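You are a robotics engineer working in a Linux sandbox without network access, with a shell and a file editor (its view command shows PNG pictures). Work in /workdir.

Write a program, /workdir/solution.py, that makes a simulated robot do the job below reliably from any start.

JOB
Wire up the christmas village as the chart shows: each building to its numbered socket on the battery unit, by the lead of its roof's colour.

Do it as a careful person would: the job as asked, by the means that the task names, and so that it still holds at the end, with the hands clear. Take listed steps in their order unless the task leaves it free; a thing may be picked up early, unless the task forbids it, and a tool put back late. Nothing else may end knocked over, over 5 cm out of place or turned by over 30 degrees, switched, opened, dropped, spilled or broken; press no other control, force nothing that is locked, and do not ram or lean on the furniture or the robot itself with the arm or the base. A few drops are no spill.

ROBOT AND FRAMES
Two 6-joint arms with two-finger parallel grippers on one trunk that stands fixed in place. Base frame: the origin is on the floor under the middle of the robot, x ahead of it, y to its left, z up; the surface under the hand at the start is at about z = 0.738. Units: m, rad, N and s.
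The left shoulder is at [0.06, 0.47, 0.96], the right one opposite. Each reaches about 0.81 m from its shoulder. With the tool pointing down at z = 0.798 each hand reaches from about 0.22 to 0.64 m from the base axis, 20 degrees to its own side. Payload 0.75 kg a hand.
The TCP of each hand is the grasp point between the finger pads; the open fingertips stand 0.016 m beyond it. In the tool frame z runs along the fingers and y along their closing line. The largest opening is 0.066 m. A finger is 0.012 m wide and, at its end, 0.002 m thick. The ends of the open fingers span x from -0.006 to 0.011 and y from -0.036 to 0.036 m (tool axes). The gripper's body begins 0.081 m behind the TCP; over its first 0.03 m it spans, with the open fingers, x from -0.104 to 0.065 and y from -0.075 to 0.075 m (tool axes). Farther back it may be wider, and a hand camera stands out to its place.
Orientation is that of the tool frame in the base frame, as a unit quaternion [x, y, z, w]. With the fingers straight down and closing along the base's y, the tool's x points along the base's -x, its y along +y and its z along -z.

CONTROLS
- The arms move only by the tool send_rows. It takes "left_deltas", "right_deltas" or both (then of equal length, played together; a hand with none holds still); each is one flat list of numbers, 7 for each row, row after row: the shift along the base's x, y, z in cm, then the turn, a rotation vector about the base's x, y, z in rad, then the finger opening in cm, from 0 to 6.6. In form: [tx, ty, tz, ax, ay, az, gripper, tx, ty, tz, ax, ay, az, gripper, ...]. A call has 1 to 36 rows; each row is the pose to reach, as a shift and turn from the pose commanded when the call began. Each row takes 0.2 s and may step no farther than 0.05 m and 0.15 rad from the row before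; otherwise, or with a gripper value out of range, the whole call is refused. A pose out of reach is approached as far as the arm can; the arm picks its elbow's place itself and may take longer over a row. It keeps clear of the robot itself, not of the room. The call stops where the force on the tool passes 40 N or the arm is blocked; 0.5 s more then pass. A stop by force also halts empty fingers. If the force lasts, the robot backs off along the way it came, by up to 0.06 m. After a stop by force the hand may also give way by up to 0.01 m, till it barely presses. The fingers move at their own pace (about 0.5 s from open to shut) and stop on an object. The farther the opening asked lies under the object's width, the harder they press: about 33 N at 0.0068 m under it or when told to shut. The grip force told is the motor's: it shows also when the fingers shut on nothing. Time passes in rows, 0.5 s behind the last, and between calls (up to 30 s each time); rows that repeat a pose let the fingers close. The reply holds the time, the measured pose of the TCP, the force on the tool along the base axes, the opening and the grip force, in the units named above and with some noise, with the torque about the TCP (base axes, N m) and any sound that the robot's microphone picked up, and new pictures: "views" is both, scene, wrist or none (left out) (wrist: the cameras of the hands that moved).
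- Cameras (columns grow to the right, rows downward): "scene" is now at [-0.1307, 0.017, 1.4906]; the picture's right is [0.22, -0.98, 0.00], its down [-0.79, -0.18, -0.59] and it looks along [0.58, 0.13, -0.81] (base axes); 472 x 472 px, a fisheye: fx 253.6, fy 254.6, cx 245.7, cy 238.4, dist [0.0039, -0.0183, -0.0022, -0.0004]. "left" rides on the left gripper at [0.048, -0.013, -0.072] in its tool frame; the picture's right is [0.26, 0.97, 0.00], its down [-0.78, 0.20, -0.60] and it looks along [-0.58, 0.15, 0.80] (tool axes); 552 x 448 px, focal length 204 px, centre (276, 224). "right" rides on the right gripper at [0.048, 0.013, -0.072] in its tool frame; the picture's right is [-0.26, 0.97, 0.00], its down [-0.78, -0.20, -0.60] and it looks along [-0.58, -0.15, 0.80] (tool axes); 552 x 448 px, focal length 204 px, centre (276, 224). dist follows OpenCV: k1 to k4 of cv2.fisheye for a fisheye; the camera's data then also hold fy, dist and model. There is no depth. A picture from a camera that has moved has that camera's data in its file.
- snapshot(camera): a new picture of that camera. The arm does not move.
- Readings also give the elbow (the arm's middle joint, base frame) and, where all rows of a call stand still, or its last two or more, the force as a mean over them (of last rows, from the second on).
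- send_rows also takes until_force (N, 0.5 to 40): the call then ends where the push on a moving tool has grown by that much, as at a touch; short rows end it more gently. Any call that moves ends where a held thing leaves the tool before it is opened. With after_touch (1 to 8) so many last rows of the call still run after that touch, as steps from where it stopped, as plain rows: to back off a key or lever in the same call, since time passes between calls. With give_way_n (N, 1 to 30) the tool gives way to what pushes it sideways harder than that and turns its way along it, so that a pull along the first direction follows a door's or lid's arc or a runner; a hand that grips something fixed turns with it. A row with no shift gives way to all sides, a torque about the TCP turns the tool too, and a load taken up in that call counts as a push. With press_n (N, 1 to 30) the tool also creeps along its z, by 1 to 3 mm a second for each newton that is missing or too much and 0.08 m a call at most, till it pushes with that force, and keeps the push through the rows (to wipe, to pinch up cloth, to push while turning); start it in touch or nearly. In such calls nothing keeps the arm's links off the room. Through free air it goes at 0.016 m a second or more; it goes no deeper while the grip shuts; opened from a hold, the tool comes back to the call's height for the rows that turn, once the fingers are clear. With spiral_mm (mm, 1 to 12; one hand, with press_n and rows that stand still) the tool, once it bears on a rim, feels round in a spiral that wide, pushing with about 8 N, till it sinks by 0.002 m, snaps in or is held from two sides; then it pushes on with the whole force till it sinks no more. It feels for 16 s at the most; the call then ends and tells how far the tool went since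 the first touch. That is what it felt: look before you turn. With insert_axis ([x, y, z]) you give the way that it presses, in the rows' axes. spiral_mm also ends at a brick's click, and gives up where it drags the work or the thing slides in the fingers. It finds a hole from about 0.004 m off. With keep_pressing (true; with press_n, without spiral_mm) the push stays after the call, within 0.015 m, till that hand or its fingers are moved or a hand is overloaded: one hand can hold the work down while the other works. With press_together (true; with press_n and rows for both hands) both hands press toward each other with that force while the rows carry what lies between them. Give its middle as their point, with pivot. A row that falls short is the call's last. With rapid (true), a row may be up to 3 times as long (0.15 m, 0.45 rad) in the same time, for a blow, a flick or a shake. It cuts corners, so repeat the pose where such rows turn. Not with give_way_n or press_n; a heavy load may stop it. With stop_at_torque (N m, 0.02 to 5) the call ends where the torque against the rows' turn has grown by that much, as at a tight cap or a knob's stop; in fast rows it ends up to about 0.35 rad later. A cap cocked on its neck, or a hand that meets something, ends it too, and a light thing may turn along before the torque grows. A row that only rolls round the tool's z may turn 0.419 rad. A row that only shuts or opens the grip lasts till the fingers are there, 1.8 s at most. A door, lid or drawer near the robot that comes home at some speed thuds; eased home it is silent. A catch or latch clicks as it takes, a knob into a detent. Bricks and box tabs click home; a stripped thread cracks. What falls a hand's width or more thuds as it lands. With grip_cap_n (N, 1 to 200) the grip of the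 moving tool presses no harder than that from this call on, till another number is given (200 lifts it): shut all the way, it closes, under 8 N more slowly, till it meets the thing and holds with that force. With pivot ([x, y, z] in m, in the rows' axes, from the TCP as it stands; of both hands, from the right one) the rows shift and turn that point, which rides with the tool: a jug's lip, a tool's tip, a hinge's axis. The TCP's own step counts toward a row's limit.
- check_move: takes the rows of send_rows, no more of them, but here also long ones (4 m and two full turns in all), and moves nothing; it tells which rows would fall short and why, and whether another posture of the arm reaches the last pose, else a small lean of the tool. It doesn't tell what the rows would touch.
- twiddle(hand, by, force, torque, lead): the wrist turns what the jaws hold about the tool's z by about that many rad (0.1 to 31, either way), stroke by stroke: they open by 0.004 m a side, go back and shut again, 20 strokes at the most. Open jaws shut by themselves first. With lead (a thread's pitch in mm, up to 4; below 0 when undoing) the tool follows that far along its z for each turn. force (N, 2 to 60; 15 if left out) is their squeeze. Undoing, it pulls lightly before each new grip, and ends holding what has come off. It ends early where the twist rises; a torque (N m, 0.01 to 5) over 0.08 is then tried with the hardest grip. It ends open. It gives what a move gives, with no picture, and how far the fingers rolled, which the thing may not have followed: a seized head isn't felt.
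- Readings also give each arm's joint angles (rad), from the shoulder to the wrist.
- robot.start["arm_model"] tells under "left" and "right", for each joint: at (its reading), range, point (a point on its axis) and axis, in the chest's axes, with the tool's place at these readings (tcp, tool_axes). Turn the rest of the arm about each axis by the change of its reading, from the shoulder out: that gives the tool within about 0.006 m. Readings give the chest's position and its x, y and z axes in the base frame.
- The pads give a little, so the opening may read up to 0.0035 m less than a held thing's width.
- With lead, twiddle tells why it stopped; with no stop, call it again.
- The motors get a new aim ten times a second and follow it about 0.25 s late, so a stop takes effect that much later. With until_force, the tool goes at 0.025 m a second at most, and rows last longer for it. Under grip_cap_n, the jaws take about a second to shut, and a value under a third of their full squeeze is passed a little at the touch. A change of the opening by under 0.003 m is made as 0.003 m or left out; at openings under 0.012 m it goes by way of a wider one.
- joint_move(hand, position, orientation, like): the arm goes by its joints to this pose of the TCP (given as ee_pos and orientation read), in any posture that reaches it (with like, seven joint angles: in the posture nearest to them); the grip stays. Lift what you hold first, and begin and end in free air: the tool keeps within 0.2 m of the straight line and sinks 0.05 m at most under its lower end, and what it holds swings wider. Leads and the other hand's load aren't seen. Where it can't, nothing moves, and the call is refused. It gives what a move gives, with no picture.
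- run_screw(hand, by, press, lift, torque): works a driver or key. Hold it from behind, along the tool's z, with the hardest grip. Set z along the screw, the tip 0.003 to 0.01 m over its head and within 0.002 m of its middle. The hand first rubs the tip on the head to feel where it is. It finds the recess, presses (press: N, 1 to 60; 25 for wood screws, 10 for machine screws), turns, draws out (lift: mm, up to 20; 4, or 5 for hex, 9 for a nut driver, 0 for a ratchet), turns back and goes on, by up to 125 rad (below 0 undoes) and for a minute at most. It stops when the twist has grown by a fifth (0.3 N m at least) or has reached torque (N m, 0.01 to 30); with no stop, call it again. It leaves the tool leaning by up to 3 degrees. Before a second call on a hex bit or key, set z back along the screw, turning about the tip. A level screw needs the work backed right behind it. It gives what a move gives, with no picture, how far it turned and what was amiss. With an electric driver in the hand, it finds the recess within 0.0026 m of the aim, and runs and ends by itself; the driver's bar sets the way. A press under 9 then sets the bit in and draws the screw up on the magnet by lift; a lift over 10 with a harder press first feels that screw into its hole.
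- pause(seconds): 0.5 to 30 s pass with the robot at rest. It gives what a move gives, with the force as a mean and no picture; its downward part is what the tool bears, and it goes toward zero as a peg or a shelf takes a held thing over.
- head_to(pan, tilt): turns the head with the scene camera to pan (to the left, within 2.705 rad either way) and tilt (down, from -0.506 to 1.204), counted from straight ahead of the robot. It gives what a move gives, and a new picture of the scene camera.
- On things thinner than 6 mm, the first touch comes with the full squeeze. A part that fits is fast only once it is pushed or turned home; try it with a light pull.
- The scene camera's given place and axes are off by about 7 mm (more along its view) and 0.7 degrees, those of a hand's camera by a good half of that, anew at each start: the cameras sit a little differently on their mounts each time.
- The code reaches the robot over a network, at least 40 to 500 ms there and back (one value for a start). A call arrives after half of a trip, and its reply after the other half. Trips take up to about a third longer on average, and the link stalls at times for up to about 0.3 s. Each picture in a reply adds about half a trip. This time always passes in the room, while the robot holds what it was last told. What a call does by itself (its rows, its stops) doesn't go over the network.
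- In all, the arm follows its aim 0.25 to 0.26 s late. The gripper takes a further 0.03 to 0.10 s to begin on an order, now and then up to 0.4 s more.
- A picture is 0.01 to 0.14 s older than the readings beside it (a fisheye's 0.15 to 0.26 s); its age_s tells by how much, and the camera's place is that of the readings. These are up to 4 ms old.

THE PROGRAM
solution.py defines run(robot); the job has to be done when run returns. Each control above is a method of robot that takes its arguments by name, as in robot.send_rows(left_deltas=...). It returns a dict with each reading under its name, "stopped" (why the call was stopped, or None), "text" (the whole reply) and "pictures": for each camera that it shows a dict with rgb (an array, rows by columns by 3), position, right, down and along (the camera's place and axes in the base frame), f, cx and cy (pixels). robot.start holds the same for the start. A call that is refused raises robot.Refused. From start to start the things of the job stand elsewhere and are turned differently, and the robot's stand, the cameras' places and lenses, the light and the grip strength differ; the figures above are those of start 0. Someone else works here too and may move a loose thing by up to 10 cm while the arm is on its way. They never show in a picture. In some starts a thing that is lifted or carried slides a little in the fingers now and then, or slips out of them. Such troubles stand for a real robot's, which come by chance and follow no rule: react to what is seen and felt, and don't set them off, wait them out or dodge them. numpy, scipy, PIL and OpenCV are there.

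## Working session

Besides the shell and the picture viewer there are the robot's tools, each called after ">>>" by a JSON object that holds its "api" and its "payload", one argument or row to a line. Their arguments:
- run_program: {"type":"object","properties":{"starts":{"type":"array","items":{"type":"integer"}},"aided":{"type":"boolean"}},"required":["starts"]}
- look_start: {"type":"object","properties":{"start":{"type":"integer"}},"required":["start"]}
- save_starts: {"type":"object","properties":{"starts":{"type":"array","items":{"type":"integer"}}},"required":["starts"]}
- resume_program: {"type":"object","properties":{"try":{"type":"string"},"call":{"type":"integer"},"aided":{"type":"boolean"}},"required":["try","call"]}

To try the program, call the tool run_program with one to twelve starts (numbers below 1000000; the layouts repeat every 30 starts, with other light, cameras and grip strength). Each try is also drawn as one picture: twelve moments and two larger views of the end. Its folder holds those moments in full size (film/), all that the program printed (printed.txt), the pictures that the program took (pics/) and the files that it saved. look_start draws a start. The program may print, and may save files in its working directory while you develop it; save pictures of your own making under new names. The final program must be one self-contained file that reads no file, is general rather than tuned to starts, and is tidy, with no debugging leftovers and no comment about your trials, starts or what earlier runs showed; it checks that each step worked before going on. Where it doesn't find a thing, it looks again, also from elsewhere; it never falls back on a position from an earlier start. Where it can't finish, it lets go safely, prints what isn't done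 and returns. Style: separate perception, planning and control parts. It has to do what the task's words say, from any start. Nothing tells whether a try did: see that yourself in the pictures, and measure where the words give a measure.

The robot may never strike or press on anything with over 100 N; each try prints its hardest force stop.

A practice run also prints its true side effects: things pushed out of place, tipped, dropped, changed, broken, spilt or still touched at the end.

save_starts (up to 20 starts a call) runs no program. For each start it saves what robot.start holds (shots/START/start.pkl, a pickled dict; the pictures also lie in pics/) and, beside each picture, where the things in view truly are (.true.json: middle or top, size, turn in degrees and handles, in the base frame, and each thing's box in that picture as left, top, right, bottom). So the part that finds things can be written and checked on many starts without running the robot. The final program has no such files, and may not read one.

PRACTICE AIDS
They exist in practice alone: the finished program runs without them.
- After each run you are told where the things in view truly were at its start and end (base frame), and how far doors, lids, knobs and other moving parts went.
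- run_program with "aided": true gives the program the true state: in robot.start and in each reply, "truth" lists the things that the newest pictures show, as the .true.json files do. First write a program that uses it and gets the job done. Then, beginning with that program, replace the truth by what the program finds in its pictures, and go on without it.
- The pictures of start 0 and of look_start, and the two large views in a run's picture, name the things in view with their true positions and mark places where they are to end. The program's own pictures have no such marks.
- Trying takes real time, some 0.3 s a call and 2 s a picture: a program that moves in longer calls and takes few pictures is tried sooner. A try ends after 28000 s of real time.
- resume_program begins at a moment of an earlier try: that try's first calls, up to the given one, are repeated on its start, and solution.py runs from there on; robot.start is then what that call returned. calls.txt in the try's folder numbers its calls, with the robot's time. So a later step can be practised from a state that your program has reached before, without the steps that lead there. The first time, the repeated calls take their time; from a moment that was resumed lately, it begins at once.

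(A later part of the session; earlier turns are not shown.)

```bash
cd /workdir && cat src/35_sockets.py src/34_plugs.py src/42_grasps.py
```

```text
# ----------------------------------------------------------------------------
# Perception: a socket from close by
# ----------------------------------------------------------------------------

NOTABLE_SHIFT = 0.008


def sight_hole(view, place, within, least=0.7):
    """The middle of the empty socket within this distance of a place, or None; cords may hide part of it."""
    patch = Patch(view, Pose(place), within + 0.009, within + 0.009, 0.0003)
    ratio = patch.rgb / view.white
    cords = (np.ptp(ratio, axis=-1) > 0.17) & (abs(chroma(ratio)) > 0.38)
    bare, grey = patch.seen & ~cv2.dilate(cords.astype(np.uint8), np.ones((5, 5))).astype(bool), ratio.mean(-1)
    radius = np.hypot(*patch.stencil(0.0075))
    disc, hole = radius < 0.0075, radius < HOLE_RADIUS
    shown, hole_shown = mean_over(bare, disc) + 1e-3, mean_over(bare, hole) + 1e-3
    mean, square = mean_over(grey * bare, disc) / shown, mean_over(grey**2 * bare, disc) / shown
    share = np.minimum(hole_shown * hole.sum() / (shown * disc.sum()), 0.5)
    darker = mean - mean_over(grey * bare, hole) / hole_shown
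    score = darker * np.sqrt(share / (1 - share) / (abs(square - mean**2) + 0.002))
    score *= (hole_shown > 0.45) & (shown > 0.45) & (np.linalg.norm(patch.points - place, axis=-1) < within)
    return patch.points.reshape(-1, 3)[score.argmax()] if score.max() > least else None


def shows_empty(view, hole):
    return sight_hole(view, hole, 0.004, 0.85) is not None


def plug_stands_in(view, hole, colour):
    spine = hole + np.outer(np.linspace(0.008, 0.028, 11), UP)
    return coloured(sample(view.rgb, view.pixels(spine[None])) / view.white, colour).mean() > 0.6


def standing_plug(views, hole, colour):
    """A plug that stands in a socket, as it leans, from several views."""
    def scoring(middles, axes, gap):
        return np.mean([outline_scores(view, view.camera, OUTLINE, middles, axes, gap) for view in views], 0)

    axes = unit([[x, y, -1] for x, y in product((-0.15, 0, 0.15), repeat=2)])
    return max((fit_plug(scoring, Plug(colour, hole - 0.018 * axis, axis), 0.005 * np.eye(3), 0.12 * np.eye(3)[:2],
                         np.linspace(0.002, 0.0007, 6)) for axis in axes), key=lambda plug: plug.score)


def follow_socket(view, village, end):
    """Update the village if the view shows that a socket has been moved; tells how far it has."""
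    was = village.socket(end)
    if end.at_unit:
        found = locate_unit(view, village.face, village.unit, 0.06, 0.3)
        if found and np.linalg.norm((found * village.unit.inverse() * was).p - was.p) > NOTABLE_SHIFT:
            village.unit = found
    else:
        found = sight_hole(view, was.p, 0.045, 0.85)
        if found is not None and np.linalg.norm(found - was.p) > NOTABLE_SHIFT:
            village.buildings[end.colour] = Pose(found, was.R)
    return np.linalg.norm(village.socket(end).p - was.p)


def crossing(rays, height):
    """The place where lines of sight (eye, place seen) meet, given its height roughly."""
    rows, values = [0.08 * UP[None]], [[0.08 * height]]
    for eye, seen in rays:
        along = unit(seen - eye)
        rows.append((np.eye(3) - np.outer(along, along)) * 0.1 / np.linalg.norm(seen - eye))
        values.append(rows[-1] @ eye)
    return np.linalg.lstsq(np.vstack(rows), np.concatenate(values), rcond=None)[0]
# ----------------------------------------------------------------------------
# Perception: the plugs
# ----------------------------------------------------------------------------

def plug_outline():
    """Points round a plug's coloured part: x toward the pin, y, a rim's height, the outward x and y."""
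    def rim(x, y):
        return x, y, np.sqrt(PLUG_RADIUS**2 - y**2), np.sign(x), 0

    half = ([(x, PLUG_RADIUS, 0, 0, 1) for x in np.linspace(-0.0115, 0.0115, 12)]
            + [(x, 0.0042 + 0.15 * (x + BODY_HALF), 0, 0, 1) for x in np.linspace(-0.0215, -0.0155, 5)]
            + [rim(BODY_HALF, y) for y in np.linspace(0.0005, 0.0048, 5)]
            + [rim(-BODY_HALF, 0.0052)] * 2)
    return np.vstack([half, np.multiply(half, [1, -1, 1, 1, -1])])


OUTLINE = np.array([[*row, 0.3 * row[0]] for row in plug_outline()])
OUTLINE_IN_HAND = np.array([[*row, row[0] - 0.003 * row[3]] for row in plug_outline() if not -0.012 < row[0] < 0.007])
FAINT, LIKELY, SURE = 0.04, 0.15, 0.6       # scores of plugs
SCATTER = np.vstack([np.zeros(5), np.random.default_rng(0).uniform(-1, 1, (300, 5))])


def outline_scores(view, camera, outline, middles, axes, gap):
    """How well a view shows a plug's outline at each of many poses, given in the same frame as the camera."""
    x, y, rim, out_x, out_y, core_x = outline.T
    middles, axes = camera.to_local(middles), axes @ camera.R
    behind = np.sum(middles * axes, -1, keepdims=True)
    facing = unit(behind * axes - middles)
    frames = np.stack([axes, np.cross(facing, axes), facing], 1)
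    z = rim * np.sign((x + behind) * out_x)
    outer, inner, core = (
        sample(view.tint, view.lens.pixels(middles[:, None] + np.stack(np.broadcast_arrays(*spot, z), -1) @ frames))
        for spot in [(x + gap * out_x, y + gap * out_y), (x - gap * out_x, y - gap * out_y), (core_x, 0.3 * y)])
    outside, inside = np.linalg.norm(outer - core, axis=-1), np.linalg.norm(inner - core, axis=-1)
    return np.mean((outside - inside) / (outside + inside + 0.1), -1)


def loose_plug_scores(views, middles, axes, gap):
    """How well the views show a whole plug, with its bare pin, at each of many poses."""
    spine, total = np.array([-0.019, -0.008, 0, 0.008, 0.0165, 0.0185, 0.0205]), 0
    for view in views:
        vivid = sample(view.vividness, view.pixels(middles[:, None] + spine[:, None] * axes[:, None]))
        bare = ramp(vivid[:, spine > BODY_HALF].mean(1) / (vivid[:, spine < BODY_HALF].mean(1) + 0.01), 1, 0)
        total += 0.75 * outline_scores(view, view.camera, OUTLINE, middles, axes, gap) + 0.25 * bare
    return total / len(views)


def fit_plug(scoring, guess, shifts, swings, gaps):
    """Move a plug onto its picture in ever finer steps.

    The rows of shifts (up to three) and swings (up to two) tell how far its middle and axis may move.
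    """
    middle, axis, scale = guess.middle, guess.axis, 1.0
    for gap in gaps:
        middles = middle + scale * SCATTER[:, :len(shifts)] @ shifts
        axes = unit(axis + scale * SCATTER[:, 3:3 + len(swings)] @ swings)
        scores = scoring(middles, axes, gap)
        best = np.argsort(-scores)[:4]
        middle, axis, scale = middles[best].mean(0), unit(axes[best].mean(0)), scale * 0.55
    return Plug(guess.colour, middle, axis, float(scores[best].mean()))


def portrait(view, plug):
    """A plug's picture, and how far each cell of it lies toward the pin and to the side."""
    facing = np.cross(plug.axis, np.cross(view.camera.p - plug.middle, plug.axis))
    patch = Patch(view, Pose(plug.middle, frame_from(facing, plug.axis)), 0.03, 0.03, 0.001)
    return patch, *patch.stencil(0.0295)


def judged(view, plug):
    """The plug with its colour, and a score from 0 to 1 for a plain, vivid body, a sleeve and a bare pin."""
    patch, x, y = portrait(view, plug)
    body = (abs(x) < 0.0105) & (abs(y) < 0.0035)
    pin, sleeve = ((abs(x - at) < 0.003) & (abs(y) < 0.0015) for at in (0.0195, -0.0185))
    flanks = [(abs(x) < 0.012) & (abs(y - side) < 0.0025) for side in (-0.01, 0.01)]
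    ratio = patch.rgb / view.white
    tones, vivid, colour = tone(ratio), abs(chroma(ratio)), np.median(ratio[body], 0)
    name, unlike = colour_name(colour), np.linalg.norm(tones - tone(colour), axis=-1)
    proud = min(np.linalg.norm(tones[pin] - np.median(tones[np.roll(pin, side, 1)], 0), axis=-1).mean()
                for side in (-6, 6))
    cues = [ramp(plug.score, 0.35, 0.55) * ramp(plug.score, -0.2, 0.8),
            ramp(np.ptp(colour) / np.ptp(COLOURS[name]), 0.48, 0.66),
            ramp(colour.sum() / sum(COLOURS[name]), 0.35, 0.58, 0.2),
            ramp(min(np.median(unlike[flank]) for flank in flanks), 0.12, 0.3),
            ramp(np.percentile(unlike[body], 60), 0.56, 0.3, 0.2),
            ramp(np.percentile(unlike[sleeve], 30), 0.62, 0.35, 0.4),
            ramp(np.percentile(vivid[pin], 30) / (np.median(vivid[body]) + 0.01), 1.05, 0.42, 0.15),
            ramp(proud, 0.05, 0.3, 0.2)]
    return Plug(name, plug.middle, plug.axis, float(np.prod(cues)), view.camera.p)


def find_blobs(patch, white):
    """The places of coloured spots that are thicker than a cord."""
    ratio, ground = patch.rgb / white, cv2.medianBlur(patch.rgb.astype(np.uint8), 27) / white
    strength = np.maximum(np.linalg.norm(tone(ratio) - tone(ground), axis=-1),
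                          0.6 * np.linalg.norm(tint(ratio) - tint(ground), axis=-1)) * (np.ptp(ratio, axis=-1) > 0.1)
    thick = cv2.morphologyEx(strength, cv2.MORPH_OPEN, cv2.getStructuringElement(cv2.MORPH_ELLIPSE, (5, 5)))
    return patch.place(peaks(cv2.GaussianBlur(thick, (0, 0), 3) * patch.seen, 0.06, 6))


def likeliest_plug(views, places, tilts=(0,)):
    """The likeliest plug about these places, in any direction; from one view alone it is taken to lie level there."""
    grid = np.array(list(product(np.linspace(-0.016, 0.016, 9), (-0.003, 0, 0.003), [0])))
    turns = np.array([turn(UP * yaw) @ turn([0, tilt, 0]) for yaw, tilt in product(np.radians(range(0, 360, 15)), tilts)])
    shifts, axes = np.vstack(grid @ turns.transpose(0, 2, 1)), np.repeat(turns[..., 0], len(grid), 0)
    scoring, in_space = partial(loose_plug_scores, views), len(views) > 1
    scores = np.concatenate([scoring(place + shifts, axes, 0.0025) for place in places])
    middles, axes = np.vstack([place + shifts for place in places]), np.tile(axes, (len(places), 1))
    pixel = np.linalg.norm(places[0] - views[0].camera.p) / views[0].lens.focal[0]
    least, found = max(0.2, 0.6 * scores.max()), []
    while not found or (len(found) < (2 if found[0].score > SURE else 5) and scores.max() > least):
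        guess = Plug(None, middles[scores.argmax()], axes[scores.argmax()])
        scores[(axes @ guess.axis > 0.5) & (np.linalg.norm(middles - guess.middle, axis=1) < 0.007)] = -1
        plug = fit_plug(scoring, guess, 0.004 * np.eye(3)[:2 + in_space],
                        0.25 * np.array([np.cross(UP, guess.axis), UP])[:1 + in_space],
                        np.linspace(0.0022, min(0.002, 1.15 * pixel), 4 + in_space))
        verdicts = sorted((judged(view, plug) for view in views), key=lambda verdict: verdict.score)
        found.append(verdicts[(len(views) - 1) // 2])
    return max(found, key=lambda plug: plug.score)


def plug_in_space(views, seen):
    """From several views, a plug that was seen in one and may hang, lean or lie under cords."""
    down = seen.middle - seen.seen_from
    search = partial(likeliest_plug, places=[seen.middle + down * up / down[2] for up in np.arange(0, 0.07, 0.008)],
                     tilts=np.radians([0, 25, -25, 50, -50]))
    found = [replace(seen, score=0.0), search(views)]
    if found[1].score < SURE or found[1].colour != seen.colour:
        found.append(search([unveiled(view, seen.colour) for view in views]))
    return max((plug for plug in found if plug.colour == seen.colour), key=lambda plug: plug.score)


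def resting_place(view, place, village):
    """Where a plug lies that is seen in the direction of this place; None if something upright is there."""
    eye = view.camera.p

    def on_ray(height):
        return eye + np.multiply.outer((height - eye[2]) / (place[2] - eye[2]), place - eye)

    top = max(flat.top for flat in village.flats() if flat.covers(on_ray(flat.top + PLUG_RADIUS)))
    ray = on_ray(top + np.arange(PLUG_RADIUS, 0.09, 0.004))
    return ray[0] if all(block.distance(ray).min() > 0.003 for block in village.uprights()) else None


def in_plain_sight(view, places):
    """Whether a view looks steeply down on these places, and shows what is round them."""
    down = places - view.camera.p
    around = places[..., None, :] + 0.018 * np.array([heading(yaw) for yaw in np.arange(6) * np.pi / 3])
    return (np.linalg.norm(down[..., :2], axis=-1) < -down[..., 2]) & view.shows(around).all(-1)


def find_plugs(view, village):
    """The loose plugs under a hand's camera."""
    below = np.r_[view.camera.p[:2], village.table + PLUG_RADIUS]
    radius = view.camera.p[2] - below[2]
    found = []
    for blob in find_blobs(Patch(view, Pose(below), radius, radius, 0.0015), view.white):
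        place = resting_place(view, blob, village) if in_plain_sight(view, blob) else None
        if place is not None:
            found.append(likeliest_plug([view], [place]))
    return [plug for plug in found if plug.score > FAINT
            and plug is max((other for other in found if np.linalg.norm(other.middle - plug.middle) < 0.011),
                            key=lambda other: other.score)]


def refind_plug(view, plug):
    """A closer look at a lying plug that was seen before; None if it doesn't lie there any more."""
    across, scoring = np.cross(UP, plug.axis), partial(loose_plug_scores, [view])
    for buried, aside in product((False, True), (0, 0.008, -0.008)):
        found = likeliest_plug([unveiled(view, plug.colour) if buried else view], [plug.middle + aside * across])
        if found.colour == plug.colour and found.score > LIKELY and angle_between(found.axis, plug.axis) < 0.4:
            return found
    found = fit_plug(scoring, plug, 0.005 * np.eye(3)[:2], [0.1 * across], (0.002, 0.0016, 0.0012, 0.001))
    return found if found.score > 0.4 else None


def held_plug(view, mount, guess):
    """How far a plug of known slant sticks out of the fingers, in the tool's frame."""
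    return fit_plug(partial(outline_scores, view, mount, OUTLINE_IN_HAND), guess, np.array([0.008 * guess.axis, [0, 0.0025, 0]]),
                    np.zeros((0, 3)), (0.0015, 0.0012, 0.0009, 0.0007, 0.0006, 0.0006))
# ----------------------------------------------------------------------------
# Planning: how to take a plug and how to put it in
# ----------------------------------------------------------------------------
# The fingers take a lying plug from behind, at a slant. Tipped by a right angle, the hand then
# holds it pin down, with the camera looking at pin and socket.

FINGERTIP = np.array([FINGER[0, 1], 0, FINGER[0, 0]])       # the edge that touches the table
DIPS = np.radians([48, 53, 57])
SKEWS = np.radians([0, 13, -13, 26, -26])
LEANS = np.radians([0, 18, -18])
RELEASE_OPENING = 0.024
TETHER = 0.36                               # how far from its seated end a lead's other plug may be laid

# The room for a move: clearance from obstacles, stretch of the arm, bend of the wrist, margin of the joints.
AMPLE, SCANT = np.array([0.01, 0.568, 0.45, 0.12]), np.array([0.001, MOST_STRETCH, LEAST_BEND, 0.06])
RISKS = np.array([4.5, 2.5, 1.6, 3.5])


@dataclass
class Grasp:
    """The fingers' slant below the level, and their turn against the plug, which shutting undoes."""
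    dip: float
    skew: float = 0.0
    sense: int = 1                          # -1 if they come from the pin's side
    lean: float = 0.0                       # to one side, about the plug's axis

    @property
    def opening(self):
        return 0.026 + 0.01 * abs(self.skew) - 0.014 * abs(self.lean)

    def held(self, colour):
        axis = np.array([np.sin(self.dip), 0, np.cos(self.dip)])
        return Plug(colour, FINGERTIP + PLUG_RADIUS * np.cross([0, 1, 0], axis) + 0.0005 * axis, self.sense * axis)

    def pose(self, plug, back=0.0, up=0.0):
        along = self.sense * heading(yaw_of(plug.axis) + self.skew)
        axes = turn(self.lean * along) @ frame_from(along * np.cos(self.dip) - UP * np.sin(self.dip), UP)
        up += abs(self.lean) * self.opening / 2
        back *= self.sense * heading(yaw_of(plug.axis))
        return Pose(plug.middle - axes @ self.held(plug.colour).middle - back + up * UP, axes)

    def way(self, plug):
        return [self.pose(plug, 0.03, 0.055), self.pose(plug, 0, 0.018), self.pose(plug)]


PLUGGING_GRASPS = [Grasp(dip, skew) for dip, skew in product(DIPS, SKEWS)]
MOVING_GRASPS = [Grasp(*kind) for kind in product(np.radians([48, 66, 84]), SKEWS, (1, -1), LEANS)]


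@dataclass
class Insertion:
    """The direction in which the fingers lean while they put a plug in."""
    azimuth: float

    def pose(self, held, hole, back=0.0, up=0.0):
        """With the pin's tip so far before and over the hole."""
        along = heading(self.azimuth)
        axes = frame_from(-UP, along) @ frame_from(held.axis, UP).T
        return Pose(hole - back * along + up * UP - axes @ held.tip, axes)

    def way(self, held, hole):
        return [self.pose(held, hole, 0.04, 0.06), self.pose(held, hole, 0, 0.045),
                self.pose(held, hole, 0, BODY_HALF - PLUG_HALF)]


@dataclass
class Option:
    """A grasp or an insertion, the posture in which it begins, and how poor a choice it is."""
    move: object
    posture: np.ndarray
    cost: float


class PlugPlanner(Planner):
    def __init__(self, arm, village):
        super().__init__(arm, village)
        self.tried, self.failed = [], []    # postures in which moves of this attempt, and of failed ones, began

    def rated(self, move, way, opening, blocks, cost, tightest=1.0):
        """The options for going along these poses in free space."""
        stretch = max(self.kinematics.stretch(pose) for pose in way)
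        if stretch > WRIST_REACH - 0.003 or not all(map(self.in_front, way)):
            return []
        first = self.kinematics.postures(way[0])[0]
        path = [self.kinematics.nearest(pose, first) for pose in way]
        room = np.array([AMPLE[0], stretch, min(q[4] for q in path), min(map(self.margin, path))])
        if ((AMPLE - room) / (AMPLE - SCANT)).max() < tightest:
            room[0] = min(self.clearance(q, opening, blocks) for q in path)
        tightness = np.maximum((AMPLE - room) / (AMPLE - SCANT), 0)
        risk = tightness @ RISKS + 2 * sum(effort(first, q) < 0.2 for q in self.failed)
        return [Option(move, first, cost + risk)] if tightness.max() < tightest else []

    def obstacles(self, place, give):
        """The obstacles, with the top at this place lowered, as the fingertips are meant to come near it."""
        top = self.village.flat_under(place).top
        return [replace(block, top=top - give) if block.top == top and block.covers(place) else block
                for block in self.village.blocks()]

    def round_plug(self, plug):
        return self.obstacles(plug.middle, 0.01) + [other.block() for other in self.village.loose if other.score > SURE
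                                                    and np.linalg.norm(other.middle - plug.middle) > 0.01]

    def grasps(self, plug, grasps):
        blocks = self.round_plug(plug)
        return [option for grasp in grasps for option in self.rated(
            grasp, grasp.way(plug), grasp.opening, blocks, 5 * abs(grasp.skew) + 12 * abs(grasp.lean))]

    def can_slide(self, plug, grasp, back):
        """Whether the fingers can go along the table between a plug and so far behind it."""
        way = [grasp.pose(plug, share * back, 0.003) for share in (1, 0.5)]
        return bool(self.rated(grasp, way, grasp.opening, self.round_plug(plug), 0))

    def run_up(self, plug, grasp, cords):
        """How far behind a plug the fingers should land, to slide under the cords that cross it."""
        return next((back for back in np.arange(0, 0.05, 0.004) if not np.any(abs(cords + back + 0.003) < 0.011)
                     and self.can_slide(plug, grasp, back)), 0.0)

    def insertions(self, held, socket, tightest=1.0):
        blocks = self.obstacles(socket.p, 0.004)
        insertions = [Insertion(socket.yaw + aside) for aside in np.radians(np.arange(-88, 89, 4))]
        return [option for insertion in insertions for option in self.rated(
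            insertion, insertion.way(held, socket.p), RELEASE_OPENING, blocks,
            (insertion.azimuth - socket.yaw)**2, tightest)]

    def grasps_for(self, plug, socket):
        """The grasps after which this arm can put the plug into the socket, at the cost of both."""
        grasps = self.grasps(plug, PLUGGING_GRASPS)
        after = {dip: self.insertions(Grasp(dip).held(plug.colour), socket) for dip in {g.move.dip for g in grasps}}
        return [replace(grasp, cost=grasp.cost + 8 * (grasp.move.dip - DIPS[0])
                        + min(cost_from(grasp.posture, option) for option in after[grasp.move.dip]))
                for grasp in grasps if after[grasp.move.dip]]

    def difficulty(self, end):
        """The cost of this arm's best insertion at an end; infinite if it has none."""
        return min((option.cost for dip in DIPS[::2]
                    for option in self.insertions(Grasp(dip).held(end.colour), self.village.socket(end))), default=np.inf)

    def free_places(self, origin):
        """Where on the table a plug may be laid that was taken at origin, each with its cost, cheapest first."""
        village = self.village
        places = np.array([[village.unit.p[0] + x, village.unit.p[1] + y, village.table + PLUG_RADIUS]
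                           for x, y in product(np.arange(-0.14, 0.09, 0.02), np.arange(-0.34, 0.35, 0.02))])
        others = village.blocks()[1:] + [plug.block() for plug in village.loose if plug.score]
        anchors = [village.socket(end).p for end in village.seated if end.colour == origin.colour]
        places = places[np.all([block.distance(places) > 0.032 for block in others]
                               + [np.linalg.norm(places - anchor, axis=1) < TETHER for anchor in anchors], 0)]
        own = replace(origin.block(), x=(-0.09, 0.03)).covers(village.cords, 0.01)
        crowded = (np.linalg.norm(places[:, None] - village.cords[~own], axis=-1) < 0.024).sum(1)
        costs = np.polyval([120, 15, 0], np.linalg.norm(places - origin.middle, axis=1)) + 3 * ramp(crowded, 1, 6)
        return [(places[i], costs[i]) for i in np.argsort(costs)]

    def laying(self, origin, grasp, taker):
        """How to lay the held plug near its origin, best so that the other planner's arm (or this) can take it."""
        root, best = origin.middle - 0.12 * origin.axis, (np.inf, None, None)
        for place, toil in self.free_places(origin):
            for bend in np.radians(sorted(range(-160, 181, 20), key=abs)):
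                if toil + 1.5 * abs(bend) + 1 > best[0]:
                    break
                plug, sprung = (Plug(origin.colour, place, heading(yaw_of(place - root) + share * bend), 1.0)
                                for share in (1, 0.8))
                for option in self.grasps(plug, [grasp]):
                    taking = min((other.cost for other in taker.grasps(sprung, PLUGGING_GRASPS[:1])), default=20)
                    cost = toil + 1.5 * abs(bend) + option.cost + taking
                    best = min(best, (cost, plug, option), key=lambda entry: entry[0])
        return best[1:]


def cost_from(posture, option):
    return option.cost + 0.6 * effort(posture, option.posture)


def cheapest(options, posture):
    return min(options, key=lambda option: cost_from(posture, option), default=None)


def inner_first(plugs, socket):
    """A lead's plugs, first the one on the socket's side: its cord won't be drawn across the other."""
    across = np.cross(UP, sum(plug.axis for plug in plugs))
    across *= np.sign(across @ (socket.p - np.mean([plug.middle for plug in plugs], 0)))
    return sorted(plugs, key=lambda plug: -plug.middle @ across)


def working_order(village):
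    """One side of the table after the other, each from its farthest lead on, so that few cords fall on loose plugs."""
    def turn_of(colour):
        return village.side(colour), -max((plug.middle[0] for plug in village.plugs(colour, LIKELY)), default=0)

    return [End(colour, at_unit) for colour, at_unit in product(sorted(village.buildings, key=turn_of), (False, True))]


def next_end(pending, village, arms):
    """The first of these ends whose plug won't stand in the way to a building that still needs its own."""
    def difficulty(end, seated):
        return min(PlugPlanner(arm, replace(village, seated=seated)).difficulty(end) for arm in arms)

    def in_the_way(end):
        return end.at_unit and any(difficulty(other, village.seated | {end}) > max(3, difficulty(other, village.seated) + 1)
                                   for other in pending if not other.at_unit)

    return next(end for end in pending if not in_the_way(end))
```

```bash
cd /workdir && cat src/60_job.py src/58_survey.py dev/over.py dev/stands.py dev/wd.py dev/resume.py dev/tail.py
```

```text
# ----------------------------------------------------------------------------
# The job
# ----------------------------------------------------------------------------

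MOST_FAILURES, MOST_FAILURES_IN_ALL = 6, 16         # for one end, and for the whole job


class Job:
    def __init__(self, robot):
        self.village = Village()
        self.arms = {name: Arm(robot, name) for name in SIDE}
        self.hands = {name: Hand(arm, self.village) for name, arm in self.arms.items()}
        self.survey = Survey(robot, self.hands, self.village)
        self.troubles = {}                  # what last went wrong at each end

    def run(self):
        try:
            self.survey.first_look()
            self.wire_up()
            if self.survey.check_connections():
                self.wire_up()
        except Setback as setback:
            print(f"Stopped: {setback}.")
        finally:
            self.clear_hands()
        KEEP("scene", View(self.survey.robot.snapshot(camera="scene")["pictures"]["scene"]))
        self.report()

    def wire_up(self):
        """Make all connections; one that has failed three times waits for the others."""
        order, failures = working_order(self.village), Counter()
        while sum(failures.values()) < MOST_FAILURES_IN_ALL:
            pending = [end for end in order if end not in self.village.seated and failures[end] < MOST_FAILURES]
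            if not pending:
                return
            end = next_end(sorted(pending, key=lambda end: failures[end] // 3), self.village, self.arms.values())
            try:
                self.connect(end, warily=failures[end] > 0)
            except Setback as setback:
                NOTE("SETBACK", end, setback)
                failures[end] += 1
                self.troubles[end] = str(setback)
                for hand in self.hands.values():
                    hand.recover()
            for hand in self.hands.values():
                hand.planner.tried.clear()
            KEEP("scene", View(self.survey.robot.snapshot(camera="scene")["pictures"]["scene"]))

    def connect(self, end, warily):
        """Take a plug and put it in; one that no hand can take for that is first laid otherwise."""
        if warily:
            self.survey.look_again(end)
        socket, laid = self.village.socket(end), None
        takers = [hand for hand in self.hands.values() if hand.planner.difficulty(end) < np.inf]
        for _ in range(3 if takers else 0):
            plugs = inner_first(self.survey.find_lead(end.colour, warily and not laid), socket)
            if laid:
                plugs.sort(key=lambda plug: np.linalg.norm(plug.middle - laid.middle))
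            for plug in plugs:
                if self.village.lying(plug) and (hand := self.take(plug, lambda planner: planner.grasps_for(plug, socket))):
                    return hand.plug_in(end)
                if hand := self.take(plug, lambda planner: planner.grasps(plug, MOVING_GRASPS)):
                    laid = hand.lay(hand if hand in takers else takers[0])
                    break
            else:
                break
        raise Setback("the plug or its socket is out of reach")

    def take(self, plug, grasps):
        """Pick up a plug by the best of the grasps that the hands' planners offer; gives the hand that has it, or None."""
        choices = [(hand, option) for hand in self.hands.values() for option in grasps(hand.planner)]
        if not choices:
            return None
        hand, option = min(choices, key=lambda choice: choice[1].cost)
        plug.score = 0.0
        self.survey.use(hand).pick(plug, option)
        return hand

    def clear_hands(self):
        for hand, _ in product(self.hands.values(), range(2)):
            try:
                if hand.held:
                    hand.recover()
                hand.park()
            except Setback:
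                hand.recover()

    def report(self):
        village = self.village
        for end in (End(colour, at_unit) for colour, at_unit in product(COLOURS, (False, True))):
            if end not in village.seated:
                print(f"Not done: the {end} ({self.troubles.get(end, 'not begun')}).")
            elif end in village.unsnapped:
                print(f"Not done: the {end} (the plug stands in its socket, but has not snapped home).")
        print(f"{len(village.seated - village.unsnapped)} of {2 * SOCKETS} plugs are home in their sockets.")


def run(robot):
    Job(robot).run()
# ----------------------------------------------------------------------------
# Control: looking round
# ----------------------------------------------------------------------------

LEAD_PLACES = [(0.03, 0.19), (-0.11, 0.17), (-0.12, 0.03), (-0.1, 0.31), (-0.22, 0.17)]     # from the unit: ahead, outward


def spread_about(middle, half_x, half_y, half_z=0.0):
    return middle + np.array(list(product((-1, 0, 1), repeat=3))) * [half_x, half_y, half_z]


class Survey:
    """Takes the cameras to the things and keeps the picture of the village up to date."""

    def __init__(self, robot, hands, village):
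        self.robot, self.hands, self.village = robot, hands, village
        self.sightings, self.buildings_seen = [], []

    def use(self, hand):
        """Only one arm is over the table at a time."""
        for other in self.hands.values():
            if other is not hand:
                other.park()
        return hand

    def look_at(self, points, directions, distances, hand=None):
        """A view of the points by this hand, else by the nearer one if it can; None if there is none."""
        nearer_first = sorted(self.hands.values(), key=lambda hand: -SIDE[hand.arm.hand] * points[:, 1].mean()
                              - (0 if hand.parked else 0.1))
        for hand in [hand] if hand else nearer_first:
            with suppress(Setback):
                if view := self.use(hand).look_at(points, directions, distances):
                    return view
        return None

    def first_look(self):
        village = self.village
        self.find_unit()
        for name in ("right", "left"):
            hand = self.use(self.hands[name])
            self.calibrate(hand)
            for aside in (0.36, 0.2, 0.02):
                self.look_for_buildings(village.unit.p + [0.15, SIDE[name] * aside, 0], hand)
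        for ahead, aside in product((0.2, 0.1, 0.28), (0.44, 0.28, 0.1, -0.1, -0.28, -0.44)):
            if len({seen.colour for seen in self.buildings_seen}) < len(COLOURS):
                self.look_for_buildings(village.unit.p + [ahead, aside, 0])
        marks = self.fit()
        for colour in {seen.colour for seen in self.buildings_seen}:
            yaw = np.median([seen.frame.yaw for seen in self.buildings_seen if seen.colour == colour])
            village.buildings[colour] = Pose.level(marks[colour], yaw)
        village.face = np.median([unit_face(sighting.view, village.unit) for sighting in self.sightings
                                  if sighting.height == UNIT_HEIGHT], 0)
        if not village.buildings:
            raise Setback("no building was found")
        self.read_chart()
        for side, (ahead, aside) in product((1, -1), LEAD_PLACES):
            if any(len(village.plugs(colour, SURE)) < 2 for colour in village.buildings if village.side(colour) == side):
                self.look_for_plugs(village.unit.p + [ahead, side * aside, 0])
        NOTE("survey", village.table, village.unit.p, {c: f.p for c, f in village.buildings.items()}, village.chart)

    def find_unit(self):
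        self.use(None)
        for pan, tilt in ((0.0, 0.9), (0.4, 0.8), (-0.4, 0.8)):
            self.robot.head_to(pan=pan, tilt=tilt)
            view = View(self.robot.snapshot(camera="scene")["pictures"]["scene"])
            KEEP("scene", view)
            self.village.unit = find_unit_roughly(view, self.village.table)
            if self.village.unit:
                return
        raise Setback("the battery unit was not found")

    def calibrate(self, hand):
        """Look at the unit's markings from many sides, to learn the errors of an arm and its camera."""
        corners = self.village.unit.to_world(list(product((-0.05, 0.02), np.linspace(-0.125, 0.125, 6), [0])))
        sightings = []
        for distances in ((0.17, 0.22, 0.28), (0.25, 0.32)):
            postures = hand.planner.viewpoints(corners, looking_down(range(0, 360, 30), (42, 58, 75)), distances, True)
            for posture in varied(postures, hand.arm.posture, 11):
                with suppress(Setback):
                    hand.go(posture)
                    view = hand.arm.look()
                    KEEP("cal", view)
                    sightings += filter(None, [sight_unit(view, self.village.unit)])
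            if len(sightings) >= 7:
                break
        if len(sightings) < 4:
            raise Setback(f"the {hand.arm.hand} camera can't make out the battery unit")
        self.sightings += sightings
        self.fit()

    def fit(self):
        self.village.table, marks, misfits = adjust(self.sightings, self.village.table)
        NOTE("fit", len(misfits), np.percentile(misfits, [50, 90, 100]))
        self.village.unit = unit_from_marks(marks)
        return marks

    def buildings_about(self, place, hand=None):
        place = np.r_[place[:2], self.village.table + BASE_HEIGHT]
        view = self.look_at(spread_about(place + [0.01, 0, 0.03], 0.07, 0.15, 0.03),
                            looking_down((-30, -15, 0, 15, 30), (50, 60)), (0.28, 0.33), hand)
        KEEP("houses", view)
        return [seen for seen in (find_buildings(view, place, 0.15, 0.3) if view else [])
                if np.linalg.norm(seen.frame.p - view.camera.p) < 0.45]

    def look_for_buildings(self, place, hand=None):
        found = self.buildings_about(place, hand)
        if found:
            view = found[0].view
            self.buildings_seen += found
            self.sightings.append(Sighting(view, [seen.colour for seen in found], BASE_HEIGHT,
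                                           np.array([seen.frame.p for seen in found])))
            view.calibration.white = np.median([seen.white for seen in self.buildings_seen
                                                if seen.view.calibration is view.calibration], 0)

    def look_down_on(self, place, half=0.05, distances=(0.21, 0.26)):
        return self.look_at(spread_about(np.r_[place[:2], self.village.table], half, half),
                            looking_down(range(0, 360, 60), (75,)) + [-UP], distances)

    def look_again(self, end):
        """Make sure of the places of the battery unit and of an end's building, which may have been moved."""
        village = self.village
        view = self.look_down_on(village.unit.p, 0.1, (0.28, 0.33))
        found = view and locate_unit(view, village.face, village.unit, 0.12, 0.6)
        if found and np.abs(found.to_world(socket_places()) - village.unit.to_world(socket_places())).max() > NOTABLE_SHIFT:
            NOTE("MOVED unit", found.p - village.unit.p)
            village.unit = found
        for seen in [] if end.at_unit else self.buildings_about(village.socket(end).p):
            if seen.colour == end.colour and np.linalg.norm(seen.frame.p - village.socket(end).p) > NOTABLE_SHIFT:
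                NOTE("MOVED", end, seen.frame.p - village.socket(end).p)
                village.buildings[end.colour] = seen.frame

    def check_connections(self):
        """Look at all the sockets once more; gives the ends whose plugs have come out."""
        village, unseen, empty = self.village, set(self.village.seated), set()
        for end in sorted(unseen, key=lambda end: -village.socket(end).p[1]):
            view = end in unseen and self.look_at(spread_about(village.socket(end).p, 0.03, 0.1, 0.02),
                                                  looking_down((-30, 0, 30), (55, 65)), (0.27, 0.31))
            for other in list(unseen) if view else []:
                hole = village.socket(other).p
                if in_plain_sight(view, hole):
                    unseen.remove(other)
                    if shows_empty(view, hole) and not plug_stands_in(view, hole, other.colour):
                        empty.add(other)
            KEEP("check", view or None)
        NOTE("CHECK", [str(end) for end in empty], len(unseen))
        village.seated -= empty
        village.unsnapped -= empty
        return empty

    def read_chart(self):
        village = self.village
        middle = np.mean([frame.p for frame in village.buildings.values()], 0) + [0.24, 0, 0.13]
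        for aside, up in product((0, 0.15, -0.15), (0, 0.06)):
            view = self.look_at(spread_about(middle + [0, aside, up], 0.02, 0.2, 0.12),
                                looking_down((-20, 0, 20), (30, 38)), (0.42, 0.48))
            KEEP("chart", view)
            village.chart = view and read_chart(view, middle + [0, aside, 0])
            if village.chart:
                return
        raise Setback("the chart could not be read")

    def look_for_plugs(self, place, colour=None):
        """Look down on a place, for this colour also under cords; plugs that no longer show are marked as gone."""
        village = self.village
        view = self.look_down_on(place)
        if view is None:
            return []
        found = find_plugs(view, village)
        if colour and not any(plug.colour == colour and plug.score > SURE for plug in found):
            found += [replace(plug, score=min(plug.score, SURE))
                      for plug in find_plugs(unveiled(view, colour), village) if plug.colour == colour]
        KEEP("leads", view, found=found)
        NOTE(" plugs at", place[:2], [(plug.colour, round(plug.score, 2)) for plug in found])
        for plug in village.loose:
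            if in_plain_sight(view, plug.middle):
                plug.score = 0.0
        cords = cords_below(view, village.table)
        village.cords = np.vstack([village.cords[~in_plain_sight(view, village.cords)], cords[in_plain_sight(view, cords)]])
        fair = [plug for plug in found if plug.score > 2 * LIKELY]
        village.loose = fair + [plug for plug in village.loose if not any(
            other.colour == plug.colour and (not plug.score or np.linalg.norm(other.middle - plug.middle) < 0.025)
            for other in fair)]
        return found

    def inspect(self, plug):
        """Look from three sides at what seems to be a plug; gives it as it lies or hangs, or None."""
        place, views = plug.middle + 0.02 * unit(plug.seen_from - plug.middle), []
        for azimuth in (0, 120, 240):
            directions = looking_down((azimuth - 25, azimuth, azimuth + 25), (64, 72))
            views += filter(None, [self.look_at(spread_about(place, 0.035, 0.035, 0.03), directions, (0.18, 0.22, 0.26))])
            KEEP("inspect", views[-1] if views else None, plug=plug)
        if len(views) < 2:
            return None
        found = plug_in_space(views, plug)
        NOTE("INSPECT", len(views), plug.middle, found)
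        if found.score > LIKELY and all(block.distance(found.middle) > 0.004 for block in self.village.uprights()):
            return self.village.lying(found) or found
        return None

    def find_lead(self, colour, warily):
        """The loose plugs of a colour: looked for where they last were, then all over the table."""
        village, refuted = self.village, []
        known = village.plugs(colour)
        likely = known[0].middle if known else village.unit.p + [-0.06, 0.18 * village.side(colour), 0]
        grid = [village.unit.p + [x, y, 0] for x, y in product((-0.13, 0.03, 0.13), np.arange(-0.45, 0.46, 0.15))]
        places, doubtful = [likely] + sorted(grid, key=lambda place: np.linalg.norm(place - likely)), []
        for count, place in enumerate(places, 1):
            plugs = [plug for plug in self.look_for_plugs(place, colour) if plug.colour == colour]
            if not warily and any(plug.score > SURE for plug in plugs):
                return [plug for plug in plugs if plug.score > SURE]
            doubtful = sorted(doubtful + [replace(plug) for plug in plugs], key=lambda plug: plug.score)
            while doubtful and doubtful[-1].score > (FAINT if count % 7 == 1 < count else 2 * LIKELY) and len(refuted) < count:
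                plug = doubtful.pop()
                if all(np.linalg.norm(plug.middle - other) > 0.015 for other in refuted):
                    if found := self.inspect(plug):
                        return [found]
                    refuted.append(plug.middle)
        raise Setback(f"no loose {colour} plug was found")
from S import *
def cases():
  for d in sorted(glob.glob('/workdir/runs/037_*')):
    R=Run(d);W={e['hand']:e['white'] for e in pickle.load(open(f'set/032{d[-8:]}.pkl','rb'))};K=R.of('over')
    for j in range(0,len(K),3):
        V=[R.view(k) for k in K[j:j+3]];k=K[j+2]
        for v in V: v.calibration.white=W[k['hand']]
        T=[t for i in range(k['call']-5,k['call']+3) for t in R.log[i][2].get('truth') or [] if t['name']==k['colour']+' plug' and np.linalg.norm(t['centre']-k['hole'])<.04]
        yield d[-2:]+' '+str(k['call']),V,k['hole'],k['colour'],[t['tilt'] for t in T]
if __name__=='__main__':
  ims=[]
  for n,V,hole,col,T in list(cases())[:40]:
    p=standing_plug(V,hole,col);e=np.degrees(angle_between(p.axis,-UP));print(n,round(e),T[::3],round((p.middle-hole)[2]*1e3),end=' | ')
    if T and e>T[-1]+6 and len(ims)<18:
      for v in V:
        c=v.pixels(hole+.018*UP);M=np.array([[3,0,90-3*c[0]],[0,3,150-3*c[1]]]);im=cv2.warpAffine(v.rgb,M,(180,300),flags=cv2.INTER_CUBIC)
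        F=frame_from(p.axis,heading(0))
        for x,r in ((.013,.006),(-.013,.006),(-.023,.0027)):
            for q in v.pixels(p.middle+x*p.axis+r*np.array([F@heading(a) for a in np.arange(0,6.28,.4)])): cv2.circle(im,tuple((M@[*q,1]).astype(int).tolist()),1,(255,255,255),-1)
        ims.append(label(im[::-1,::-1],n))
  show(ims,9)
import glob,re,sys
for f in sorted(glob.glob(f'/workdir/runs/{sys.argv[1]}_*/notes.txt')):
    o=''
    for l in open(f):
        l=re.sub(r'\s+',' ',l);t=re.findall(r'\[\(?(\d*)[^\[]*$',l)
        if m:=re.search(r'STANDS \[.*?\] \[(.*?)\] (\S+)',l): o+=f' @{l.split()[0][1:]} est{sum(float(x)**2 for x in m[1].split())**.5:.0f}({m[2]})'
        if m:=re.search(r'SHOULDER (\S+)',l): o+=f' w{float(m[1])*1e3:.0f} t{t[0]}'
        if m:=re.search(r'righted (\S+)',l): o+=f' >w{float(m[1])*1e3:.0f} t{t[0]}'
        if (m:=re.search(r'HOME (\w)\w+ (\d+)',l)) and o: o+=f' {m[1]}{m[2]};'
    print(f.split('/')[3][9:],o)
"""wd.py NNN...: vertical force in the withdrawals after each insertion"""
import glob,re,sys
for n in sys.argv[1:]:
  for f in sorted(glob.glob(f'/workdir/runs/{n}_*/notes.txt')):
    L=open(f).read().split('\n');o=''
    for i,l in enumerate(L):
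        if 'INSERT' in l: w=l.split()[3][0]+('B' if 'building' in l else 'U');sh=''
        if 'SHOULDER' in l: sh='s'
        if 'HOME' in l:
            G=[]
            for g in L[i+1:i+12]:
                if 'glide' not in g: break
                G.append(float(re.findall(r'\[(.*?)\]',g)[3].split(',')[2]))
            if G and not re.search('SHOULDER|STANDS',g): o+=f' {w}{sh}{-min(G):.1f}'+(f'@{l.split()[0][1:]}' if min(G)<-3.6 else '')
    print(n,f.split('/')[3][9:],o)
"""resume.py RUN CALL 'code': build a solution.py that restores the state at that call and runs the code (job, village, hands, survey, k=last kept)"""
from S import *
import base64,zlib
R=Run(sys.argv[1]);call=int(sys.argv[2]);raw=pickle.load(open(R.name+'/log.pkl','rb'))[1]
ks=[k for k in raw if k['call']<=call];k=ks[-1];k0=R.of('leads')[0];cal={x:R.cal(x,k0) for x in SIDE};v0=k0['village']
for h in SIDE: cal[h].white=np.median([s.white for q in R.of('houses') if q['hand']==h and q['call']<k0['call'] for v in [R.view(q,cal)] for s in find_buildings(v,np.r_[v0.unit.p[0]+.15,v.camera.p[1],v0.table+BASE_HEIGHT],.15,.3) if np.linalg.norm(s.frame.p-v.camera.p)<.45],0)
face=np.median([unit_face(R.view(c,cal),v0.unit) for c in R.of('cal')],0).astype(np.float16)
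held=[q for q in ks if q['kind']=='held']
s0={a:b for a,b in R.log[0][2].items() if a not in('truth','text','pictures')};s0['pictures']={h:dict(p,rgb=np.zeros_like(p['rgb'])) for h,p in R.log[0][2]['pictures'].items()}
op={h:next((kw[h+'_deltas'][-1]/100 for n,kw,r in R.log[call::-1] if h+'_deltas' in kw),.066) for h in SIDE}
st=dict(k=k,white={h:cal[h].white for h in SIDE},face=face,held=held[-1] if held else None,s0=s0,now={a:b for a,b in R.reply(call).items() if a not in('pictures','text')},aim=R.log[call+1][2]['_aim'],op=op)
os.system('./build.sh')
open('/workdir/solution.py','a').write(f'''
import base64, zlib
def _revive(x):
    if isinstance(x,dict):
        d={{k:_revive(v) for k,v in x.items() if k!='__class__'}}
        if '__class__' in x:
            o=object.__new__(globals()[x['__class__']]);o.__dict__.update(d);return o
        return d
    return type(x)(_revive(v) for v in x) if isinstance(x,(list,tuple)) else x
def _run(robot):
    st=_revive(pickle.loads(zlib.decompress(base64.b64decode("{base64.b64encode(zlib.compress(pickle.dumps(st))).decode()}"))))
    robot.start=st['s0'];_LOG[0]=('start',{{}},st['s0']);job=Job(robot);k=st['k'];village,hands,survey=job.village,job.hands,job.survey
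    village.__dict__.update(vars(k['village']));village.seated=set(village.seated);village.unsnapped=set(village.unsnapped);village.face=st['face'].astype(float)
    for h,hand in hands.items():
        a=hand.arm;a.note(st['now']);a.snapped=False;a.calibration.values=k['cal'][h];a.calibration.white=st['white'][h];a.aim=Pose(*st['aim'][h]);a.opening=st['op'][h]
        hand.parked=effort(a.posture,hand.planner.rest_posture())<.15
        if a.holds_plug(): hand.held=st['held']['held'];hand.grasp=Grasp(np.arctan2(*abs(hand.held.axis[[0,2]])),0,int(np.sign(hand.held.axis[2])));hand.origin=Plug(hand.held.colour,village.unit.p+[-.05,SIDE[h]*.2,-.03],heading(-SIDE[h]*1.57));busy=hand
'''+''.join('    '+l+'\n' for l in sys.argv[3].split('\n')))


# ---- development wrapper ----
import pickle, time, traceback
np.set_printoptions(linewidth=200, suppress=True, precision=4)
cv2.setNumThreads(1)
_LOG, _KEPT, _OUT = [], [], open("notes.txt", "w")
_JOB = []


def NOTE(*a):
    r = _LOG[-1][2]
    print(f"[{len(_LOG) - 1} {r.get('time_s')}]", *a, file=_OUT, flush=True)


def KEEP(kind, view=None, **more):
    job = _JOB[0]
    hand = [h for h, a in job.arms.items() if view is not None and a.calibration is view.calibration]
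    _KEPT.append(dict(kind=kind, call=len(_LOG) - 1, hand=hand[0] if hand else "scene",
                      cal={h: a.calibration.values.copy() for h, a in job.arms.items()}, village=_plain(job.village), **_plain(more)))


def _plain(x):
    if isinstance(x, dict):
    if isinstance(x, set):
    if isinstance(x, (list, tuple)):
        return type(x)(_plain(v) for v in x)
    if type(x).__name__ in ("View", "Arm", "Patch"):
        return None
    if hasattr(x, "__dict__") and not isinstance(x, np.ndarray):
        return {"__class__": type(x).__name__, **_plain(vars(x))}
    return x


class _Spy:
    def __init__(self, robot):
        self._robot, self.start, self.Refused = robot, robot.start, robot.Refused
        _LOG.append(("start", {}, robot.start))

    def __getattr__(self, name):
        def call(**k):
            r = getattr(self._robot, name)(**k)
            _LOG.append((name, k, r))
            if _JOB:
                r["_aim"] = {h: (a.aim.p, a.aim.R) for h, a in _JOB[0].arms.items()}
            return r
        return call


_run, _init = run, Job.__init__


def _spy_init(self, robot):
    _init(self, robot)
    _JOB.append(self)


Job.__init__ = _spy_init
Setback.__init__ = lambda self, text: (NOTE("raised", text), Exception.__init__(self, text))[1]


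def run(robot):
    t0, c0 = time.time(), time.process_time()
    try:
        _run(_Spy(robot))
    except Exception:
        NOTE("CRASH", traceback.format_exc())
        print("CRASH", traceback.format_exc()[-120:])
    finally:
        NOTE("real", round(time.time() - t0), "cpu", round(time.process_time() - c0))
        pickle.dump((_LOG, _KEPT), open("log.pkl", "wb"))


import json
_RNG = np.random.default_rng()


def _json(**k):
    return json.dumps(k)


def _tilt(hand):
    r = hand.arm.reply
    return [(t["tilt"], *np.round((t["centre"] - hand.village.buildings[hand.held.colour].p) * 1e3).tolist()) if hand.arm.pose.p[0] > hand.village.unit.p[0] + .05 else t["tilt"] for t in r.get("truth") or [] if hand.held and t["name"] == hand.held.colour + " plug" and np.linalg.norm(t["centre"] - hand.arm.pose.p) < .04]
```

```bash
cd /workdir/dev && cat S.py && ls ../runs | awk -F_ '{print $1}' | uniq -c | tr '\n' ' ' && python wd.py 032 037 && df -h /workdir | tail -1
```

```text
"""load src/*.py as one namespace"""
import glob,pickle,json,time,sys,os
for _f in sorted(glob.glob('/workdir/src/*.py')): exec(compile(open(_f).read(),_f,'exec'))
np.set_printoptions(linewidth=200,suppress=True,precision=2)
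def show(ims,cols,name='a'):
    ims=[np.clip(i if i.ndim==3 else np.dstack([i]*3),0,255).astype(np.uint8) for i in ims]
    H=max(i.shape[0] for i in ims)+2;W=max(i.shape[1] for i in ims)+2;M=np.zeros((-(-len(ims)//cols)*H,cols*W,3),np.uint8)
    for k,i in enumerate(ims): M[k//cols*H:k//cols*H+i.shape[0],k%cols*W:k%cols*W+i.shape[1]]=i
    cv2.imwrite(f'/workdir/dev/v/{name}.png',M[...,::-1])
def label(im,t,c=(0,255,255)):
    im=np.ascontiguousarray(np.clip(im,0,255).astype(np.uint8));cv2.putText(im,str(t),(3,13),0,.45,c,1,cv2.LINE_AA);return im
def revive(x):
    if isinstance(x,dict):
        d={k:revive(v) for k,v in x.items() if k!='__class__'}
        if '__class__' in x:
            o=object.__new__(globals()[x['__class__']]);o.__dict__.update(d);return o
        return d
    if isinstance(x,(list,tuple)): return type(x)(revive(v) for v in x)
    return x
class Run:
    def __init__(s,name):
        if not os.path.isdir(name): name=sorted(glob.glob(f'/workdir/runs/{name}'))[-1]
        s.name=name;s.log,s.kept=pickle.load(open(name+'/log.pkl','rb'));s.kept=[revive(k) for k in s.kept];s0=s.log[0][2]
        s.kin={h:Kinematics(h,s0['arm_model'][h],s0['chest position']) for h in SIDE}
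        s.mount={h:s.rpose(s0,h).inverse()*camera_pose(s0['pictures'][h]) for h in SIDE}
    def rpose(s,r,h): return Pose(r[h+'_ee_pos'],Rotation.from_quat(r[h+'_orientation']).as_matrix())
    def reply(s,i):
        while 'left_ee_pos' not in s.log[i][2]: i-=1
        return s.log[i][2]
    def cal(s,h,k=None):
        c=Calibration(s.kin[h]);c.values=(k or s.kept[-1])['cal'][h].copy();return c
    def view(s,k,cal=None):
        h=k['hand'];i=k['call']
        while h not in (s.log[i][2].get('pictures') or {}): i-=1
        p=s.log[i][2]['pictures'][h]
        if h=='scene': return View(p)
        r=s.reply(i);c=cal[h] if cal else s.cal(h,k)
        return View(p,c,np.array(r[h+'_joint angles'])[JOINTS],Lens(p).free_of_fingers(s.mount[h]*c.mount,r[h+'_grip_width']))
    def of(s,*kinds): return [k for k in s.kept if k['kind'] in kinds]
    def truth(s,i0=0,i1=None):
        T={}
        for n,k,r in s.log[i0:i1]:
            for t in r.get('truth') or []:
                if 'plug' in t['name']:
                    L=T.setdefault(t['name'],[]);L[:]=[u for u in L if np.linalg.norm(np.subtract(u['centre'],t['centre']))>.008][-1:]+[t]
                else: T[t['name']]=t
        return T
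def db(*kinds):
    L=pickle.load(open('/workdir/dev/lay.pkl','rb'))
    for e in pickle.load(open('/workdir/dev/db.pkl','rb')):
        if e['kind'] in kinds: yield dict(e,view=View(e['pic'],free=e['free']),lay=L[e['s']])
if os.path.exists('/workdir/dev/v/a.png'): os.remove('/workdir/dev/v/a.png')

def plot(series,size=(300,260),title='',xr=None,yr=None,line=True):
    W,H=size;im=np.full((H,W,3),255,np.uint8);cols=[(200,0,0),(0,140,0),(0,0,220),(200,120,0),(150,0,150),(0,150,150),(90,90,90)]
    X=np.concatenate([np.asarray(s[0],float) for s in series]);Y=np.concatenate([np.asarray(s[1],float) for s in series])
    xr=xr or (X.min(),X.max()+1e-9);yr=yr or (Y.min(),Y.max()+1e-9)
    px=lambda x,y:(int(30+(x-xr[0])/(xr[1]-xr[0])*(W-40)),int(H-20-(y-yr[0])/(yr[1]-yr[0])*(H-40)))
    cv2.line(im,px(xr[0],0),px(xr[1],0),(200,200,200));cv2.line(im,px(0,yr[0]),px(0,yr[1]),(200,200,200))
    for k,(x,y) in enumerate(series):
        P=[px(a,b) for a,b in zip(x,y)]
        for p in P: cv2.circle(im,p,2,cols[k%7],-1)
        if line: cv2.polylines(im,[np.array(P)],False,cols[k%7],1,cv2.LINE_AA)
    for t,p in ((title,(60,12)),(f'{yr[1]:.3g}',(0,24)),(f'{yr[0]:.3g}',(0,H-24)),(f'{xr[0]:.3g}',(25,H-5)),(f'{xr[1]:.3g}',(W-40,H-5))): cv2.putText(im,t,p,0,.4,(0,0,0),1,cv2.LINE_AA)
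    return im
def views(kinds,pat='*'):
    for f in sorted(glob.glob(f'/workdir/dev/set/{pat}.pkl')):
        for e in pickle.load(open(f,'rb')):
            if e['kind'] in kinds:
                c=Calibration(e['kin']);c.values=e['cal'][e['hand']];c.white=e['white']
                e['view']=View(e['pic'],c,e['angles'],Lens(e['pic']).free_of_fingers(e['mount']*c.mount,e['grip']));e['id']=f"{e['run'][1:3]}/{e['run'][9:]} {e['call']}";yield e
      1 002       1 004       4 005       1 006       1 007       1 008       1 009       1 010       1 011       2 012       1 013      12 014       1 015       6 016       4 017       1 018       2 019       6 020       4 021       4 022       1 023      10 024       1 025       1 026      12 027       1 028       1 029       1 030       1 031      12 032       1 033       1 034       1 035       1 036       3 037       1 038 032 62  pB1.7 pU1.7 oB1.8 oU1.8 gB2.6 gU2.2 yBs2.2 yU2.8 bB1.9 bU1.8 rB4.2@713 rU2.4
032 77  pB3.7@162 pU2.5 oB2.3 gB2.4 gU2.2 yB2.5 yU1.7 bB2.6 bU1.7 rBs7.0@811 rU1.9
032 78  pB1.8 pU1.8 oB2.2 oU1.7 gB2.2 gU2.7 yB3.2 yU3.0 rB2.3 rU1.9 bB4.8@641 bU1.9
032 79  pB1.8 pU3.5 oBs5.4@392 oU2.0 gB2.1 gU2.5 yB2.2 yU1.8 bB2.1 bU1.9 rB2.5 rU2.2
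032 80  pB2.2 pU1.9 oB2.1 oU1.9 gB2.2 gU2.0 yB2.4 yU3.0 bB2.3 bU1.9 rBs3.7@672 rU4.9@750
032 81  pB2.0 pU2.0 oB2.2 oU1.8 gB1.8 gU2.4 yB2.2 yU2.2 bB2.6 bU1.9 rB2.2 rU2.3
032 82  pB2.1 pU2.2 oB3.5 gB2.7 oU2.5 gU2.3 yB2.5 yU1.9 bB3.8@619 bU2.0 rB4.5@708 rU1.6
032 84  pB2.0 pU2.1 oB2.1 gB2.3
032 85  pB1.9 pU1.9 oB2.2 oU2.2 gB1.9 gU3.5 yB2.4 yU2.3 rB3.9@535 rU2.3 bBs1.9 bU1.9
032 87  pB2.3 pU2.2 oB2.0 oU1.9 gB2.2 gU2.2 yB2.1 yU1.9 bB2.1 bU1.8 rB2.7 rU2.6
032 88  pB2.0 pU1.9 oB2.5 oU2.0 gB2.1 gU2.1 yB2.0 yU2.2 bB2.0 bU1.8 rB2.2 rU2.0
032 97  pB1.7 pU2.0 oB2.4 oU2.1 gB4.5@445 gU3.0 yB2.0 yU2.2 bB2.3 bU1.9 rB3.3 rU2.2
037 77  pBs6.7@177 pUs2.7 oBs2.6 gBs2.4 oUs2.5 gUs2.1 yBs1.9 yUs1.6 bBs2.6 bUs1.9 rBs5.4@856 rUs2.1
037 79  pBs1.9 pUs2.3 oBs1.9 oUs2.0 gBs2.4 gUs3.4 yBs1.8 yUs1.6 bBs2.0 bUs2.0 rUs2.1
037 84  pBs2.6 pUs1.9 oBs2.1 oUs2.0 yBs1.9 yUs2.8 bBs1.8 bUs1.8 rBs2.0 rUs4.0@1102
/dev/vda        252G   19G   63G  24% /
```

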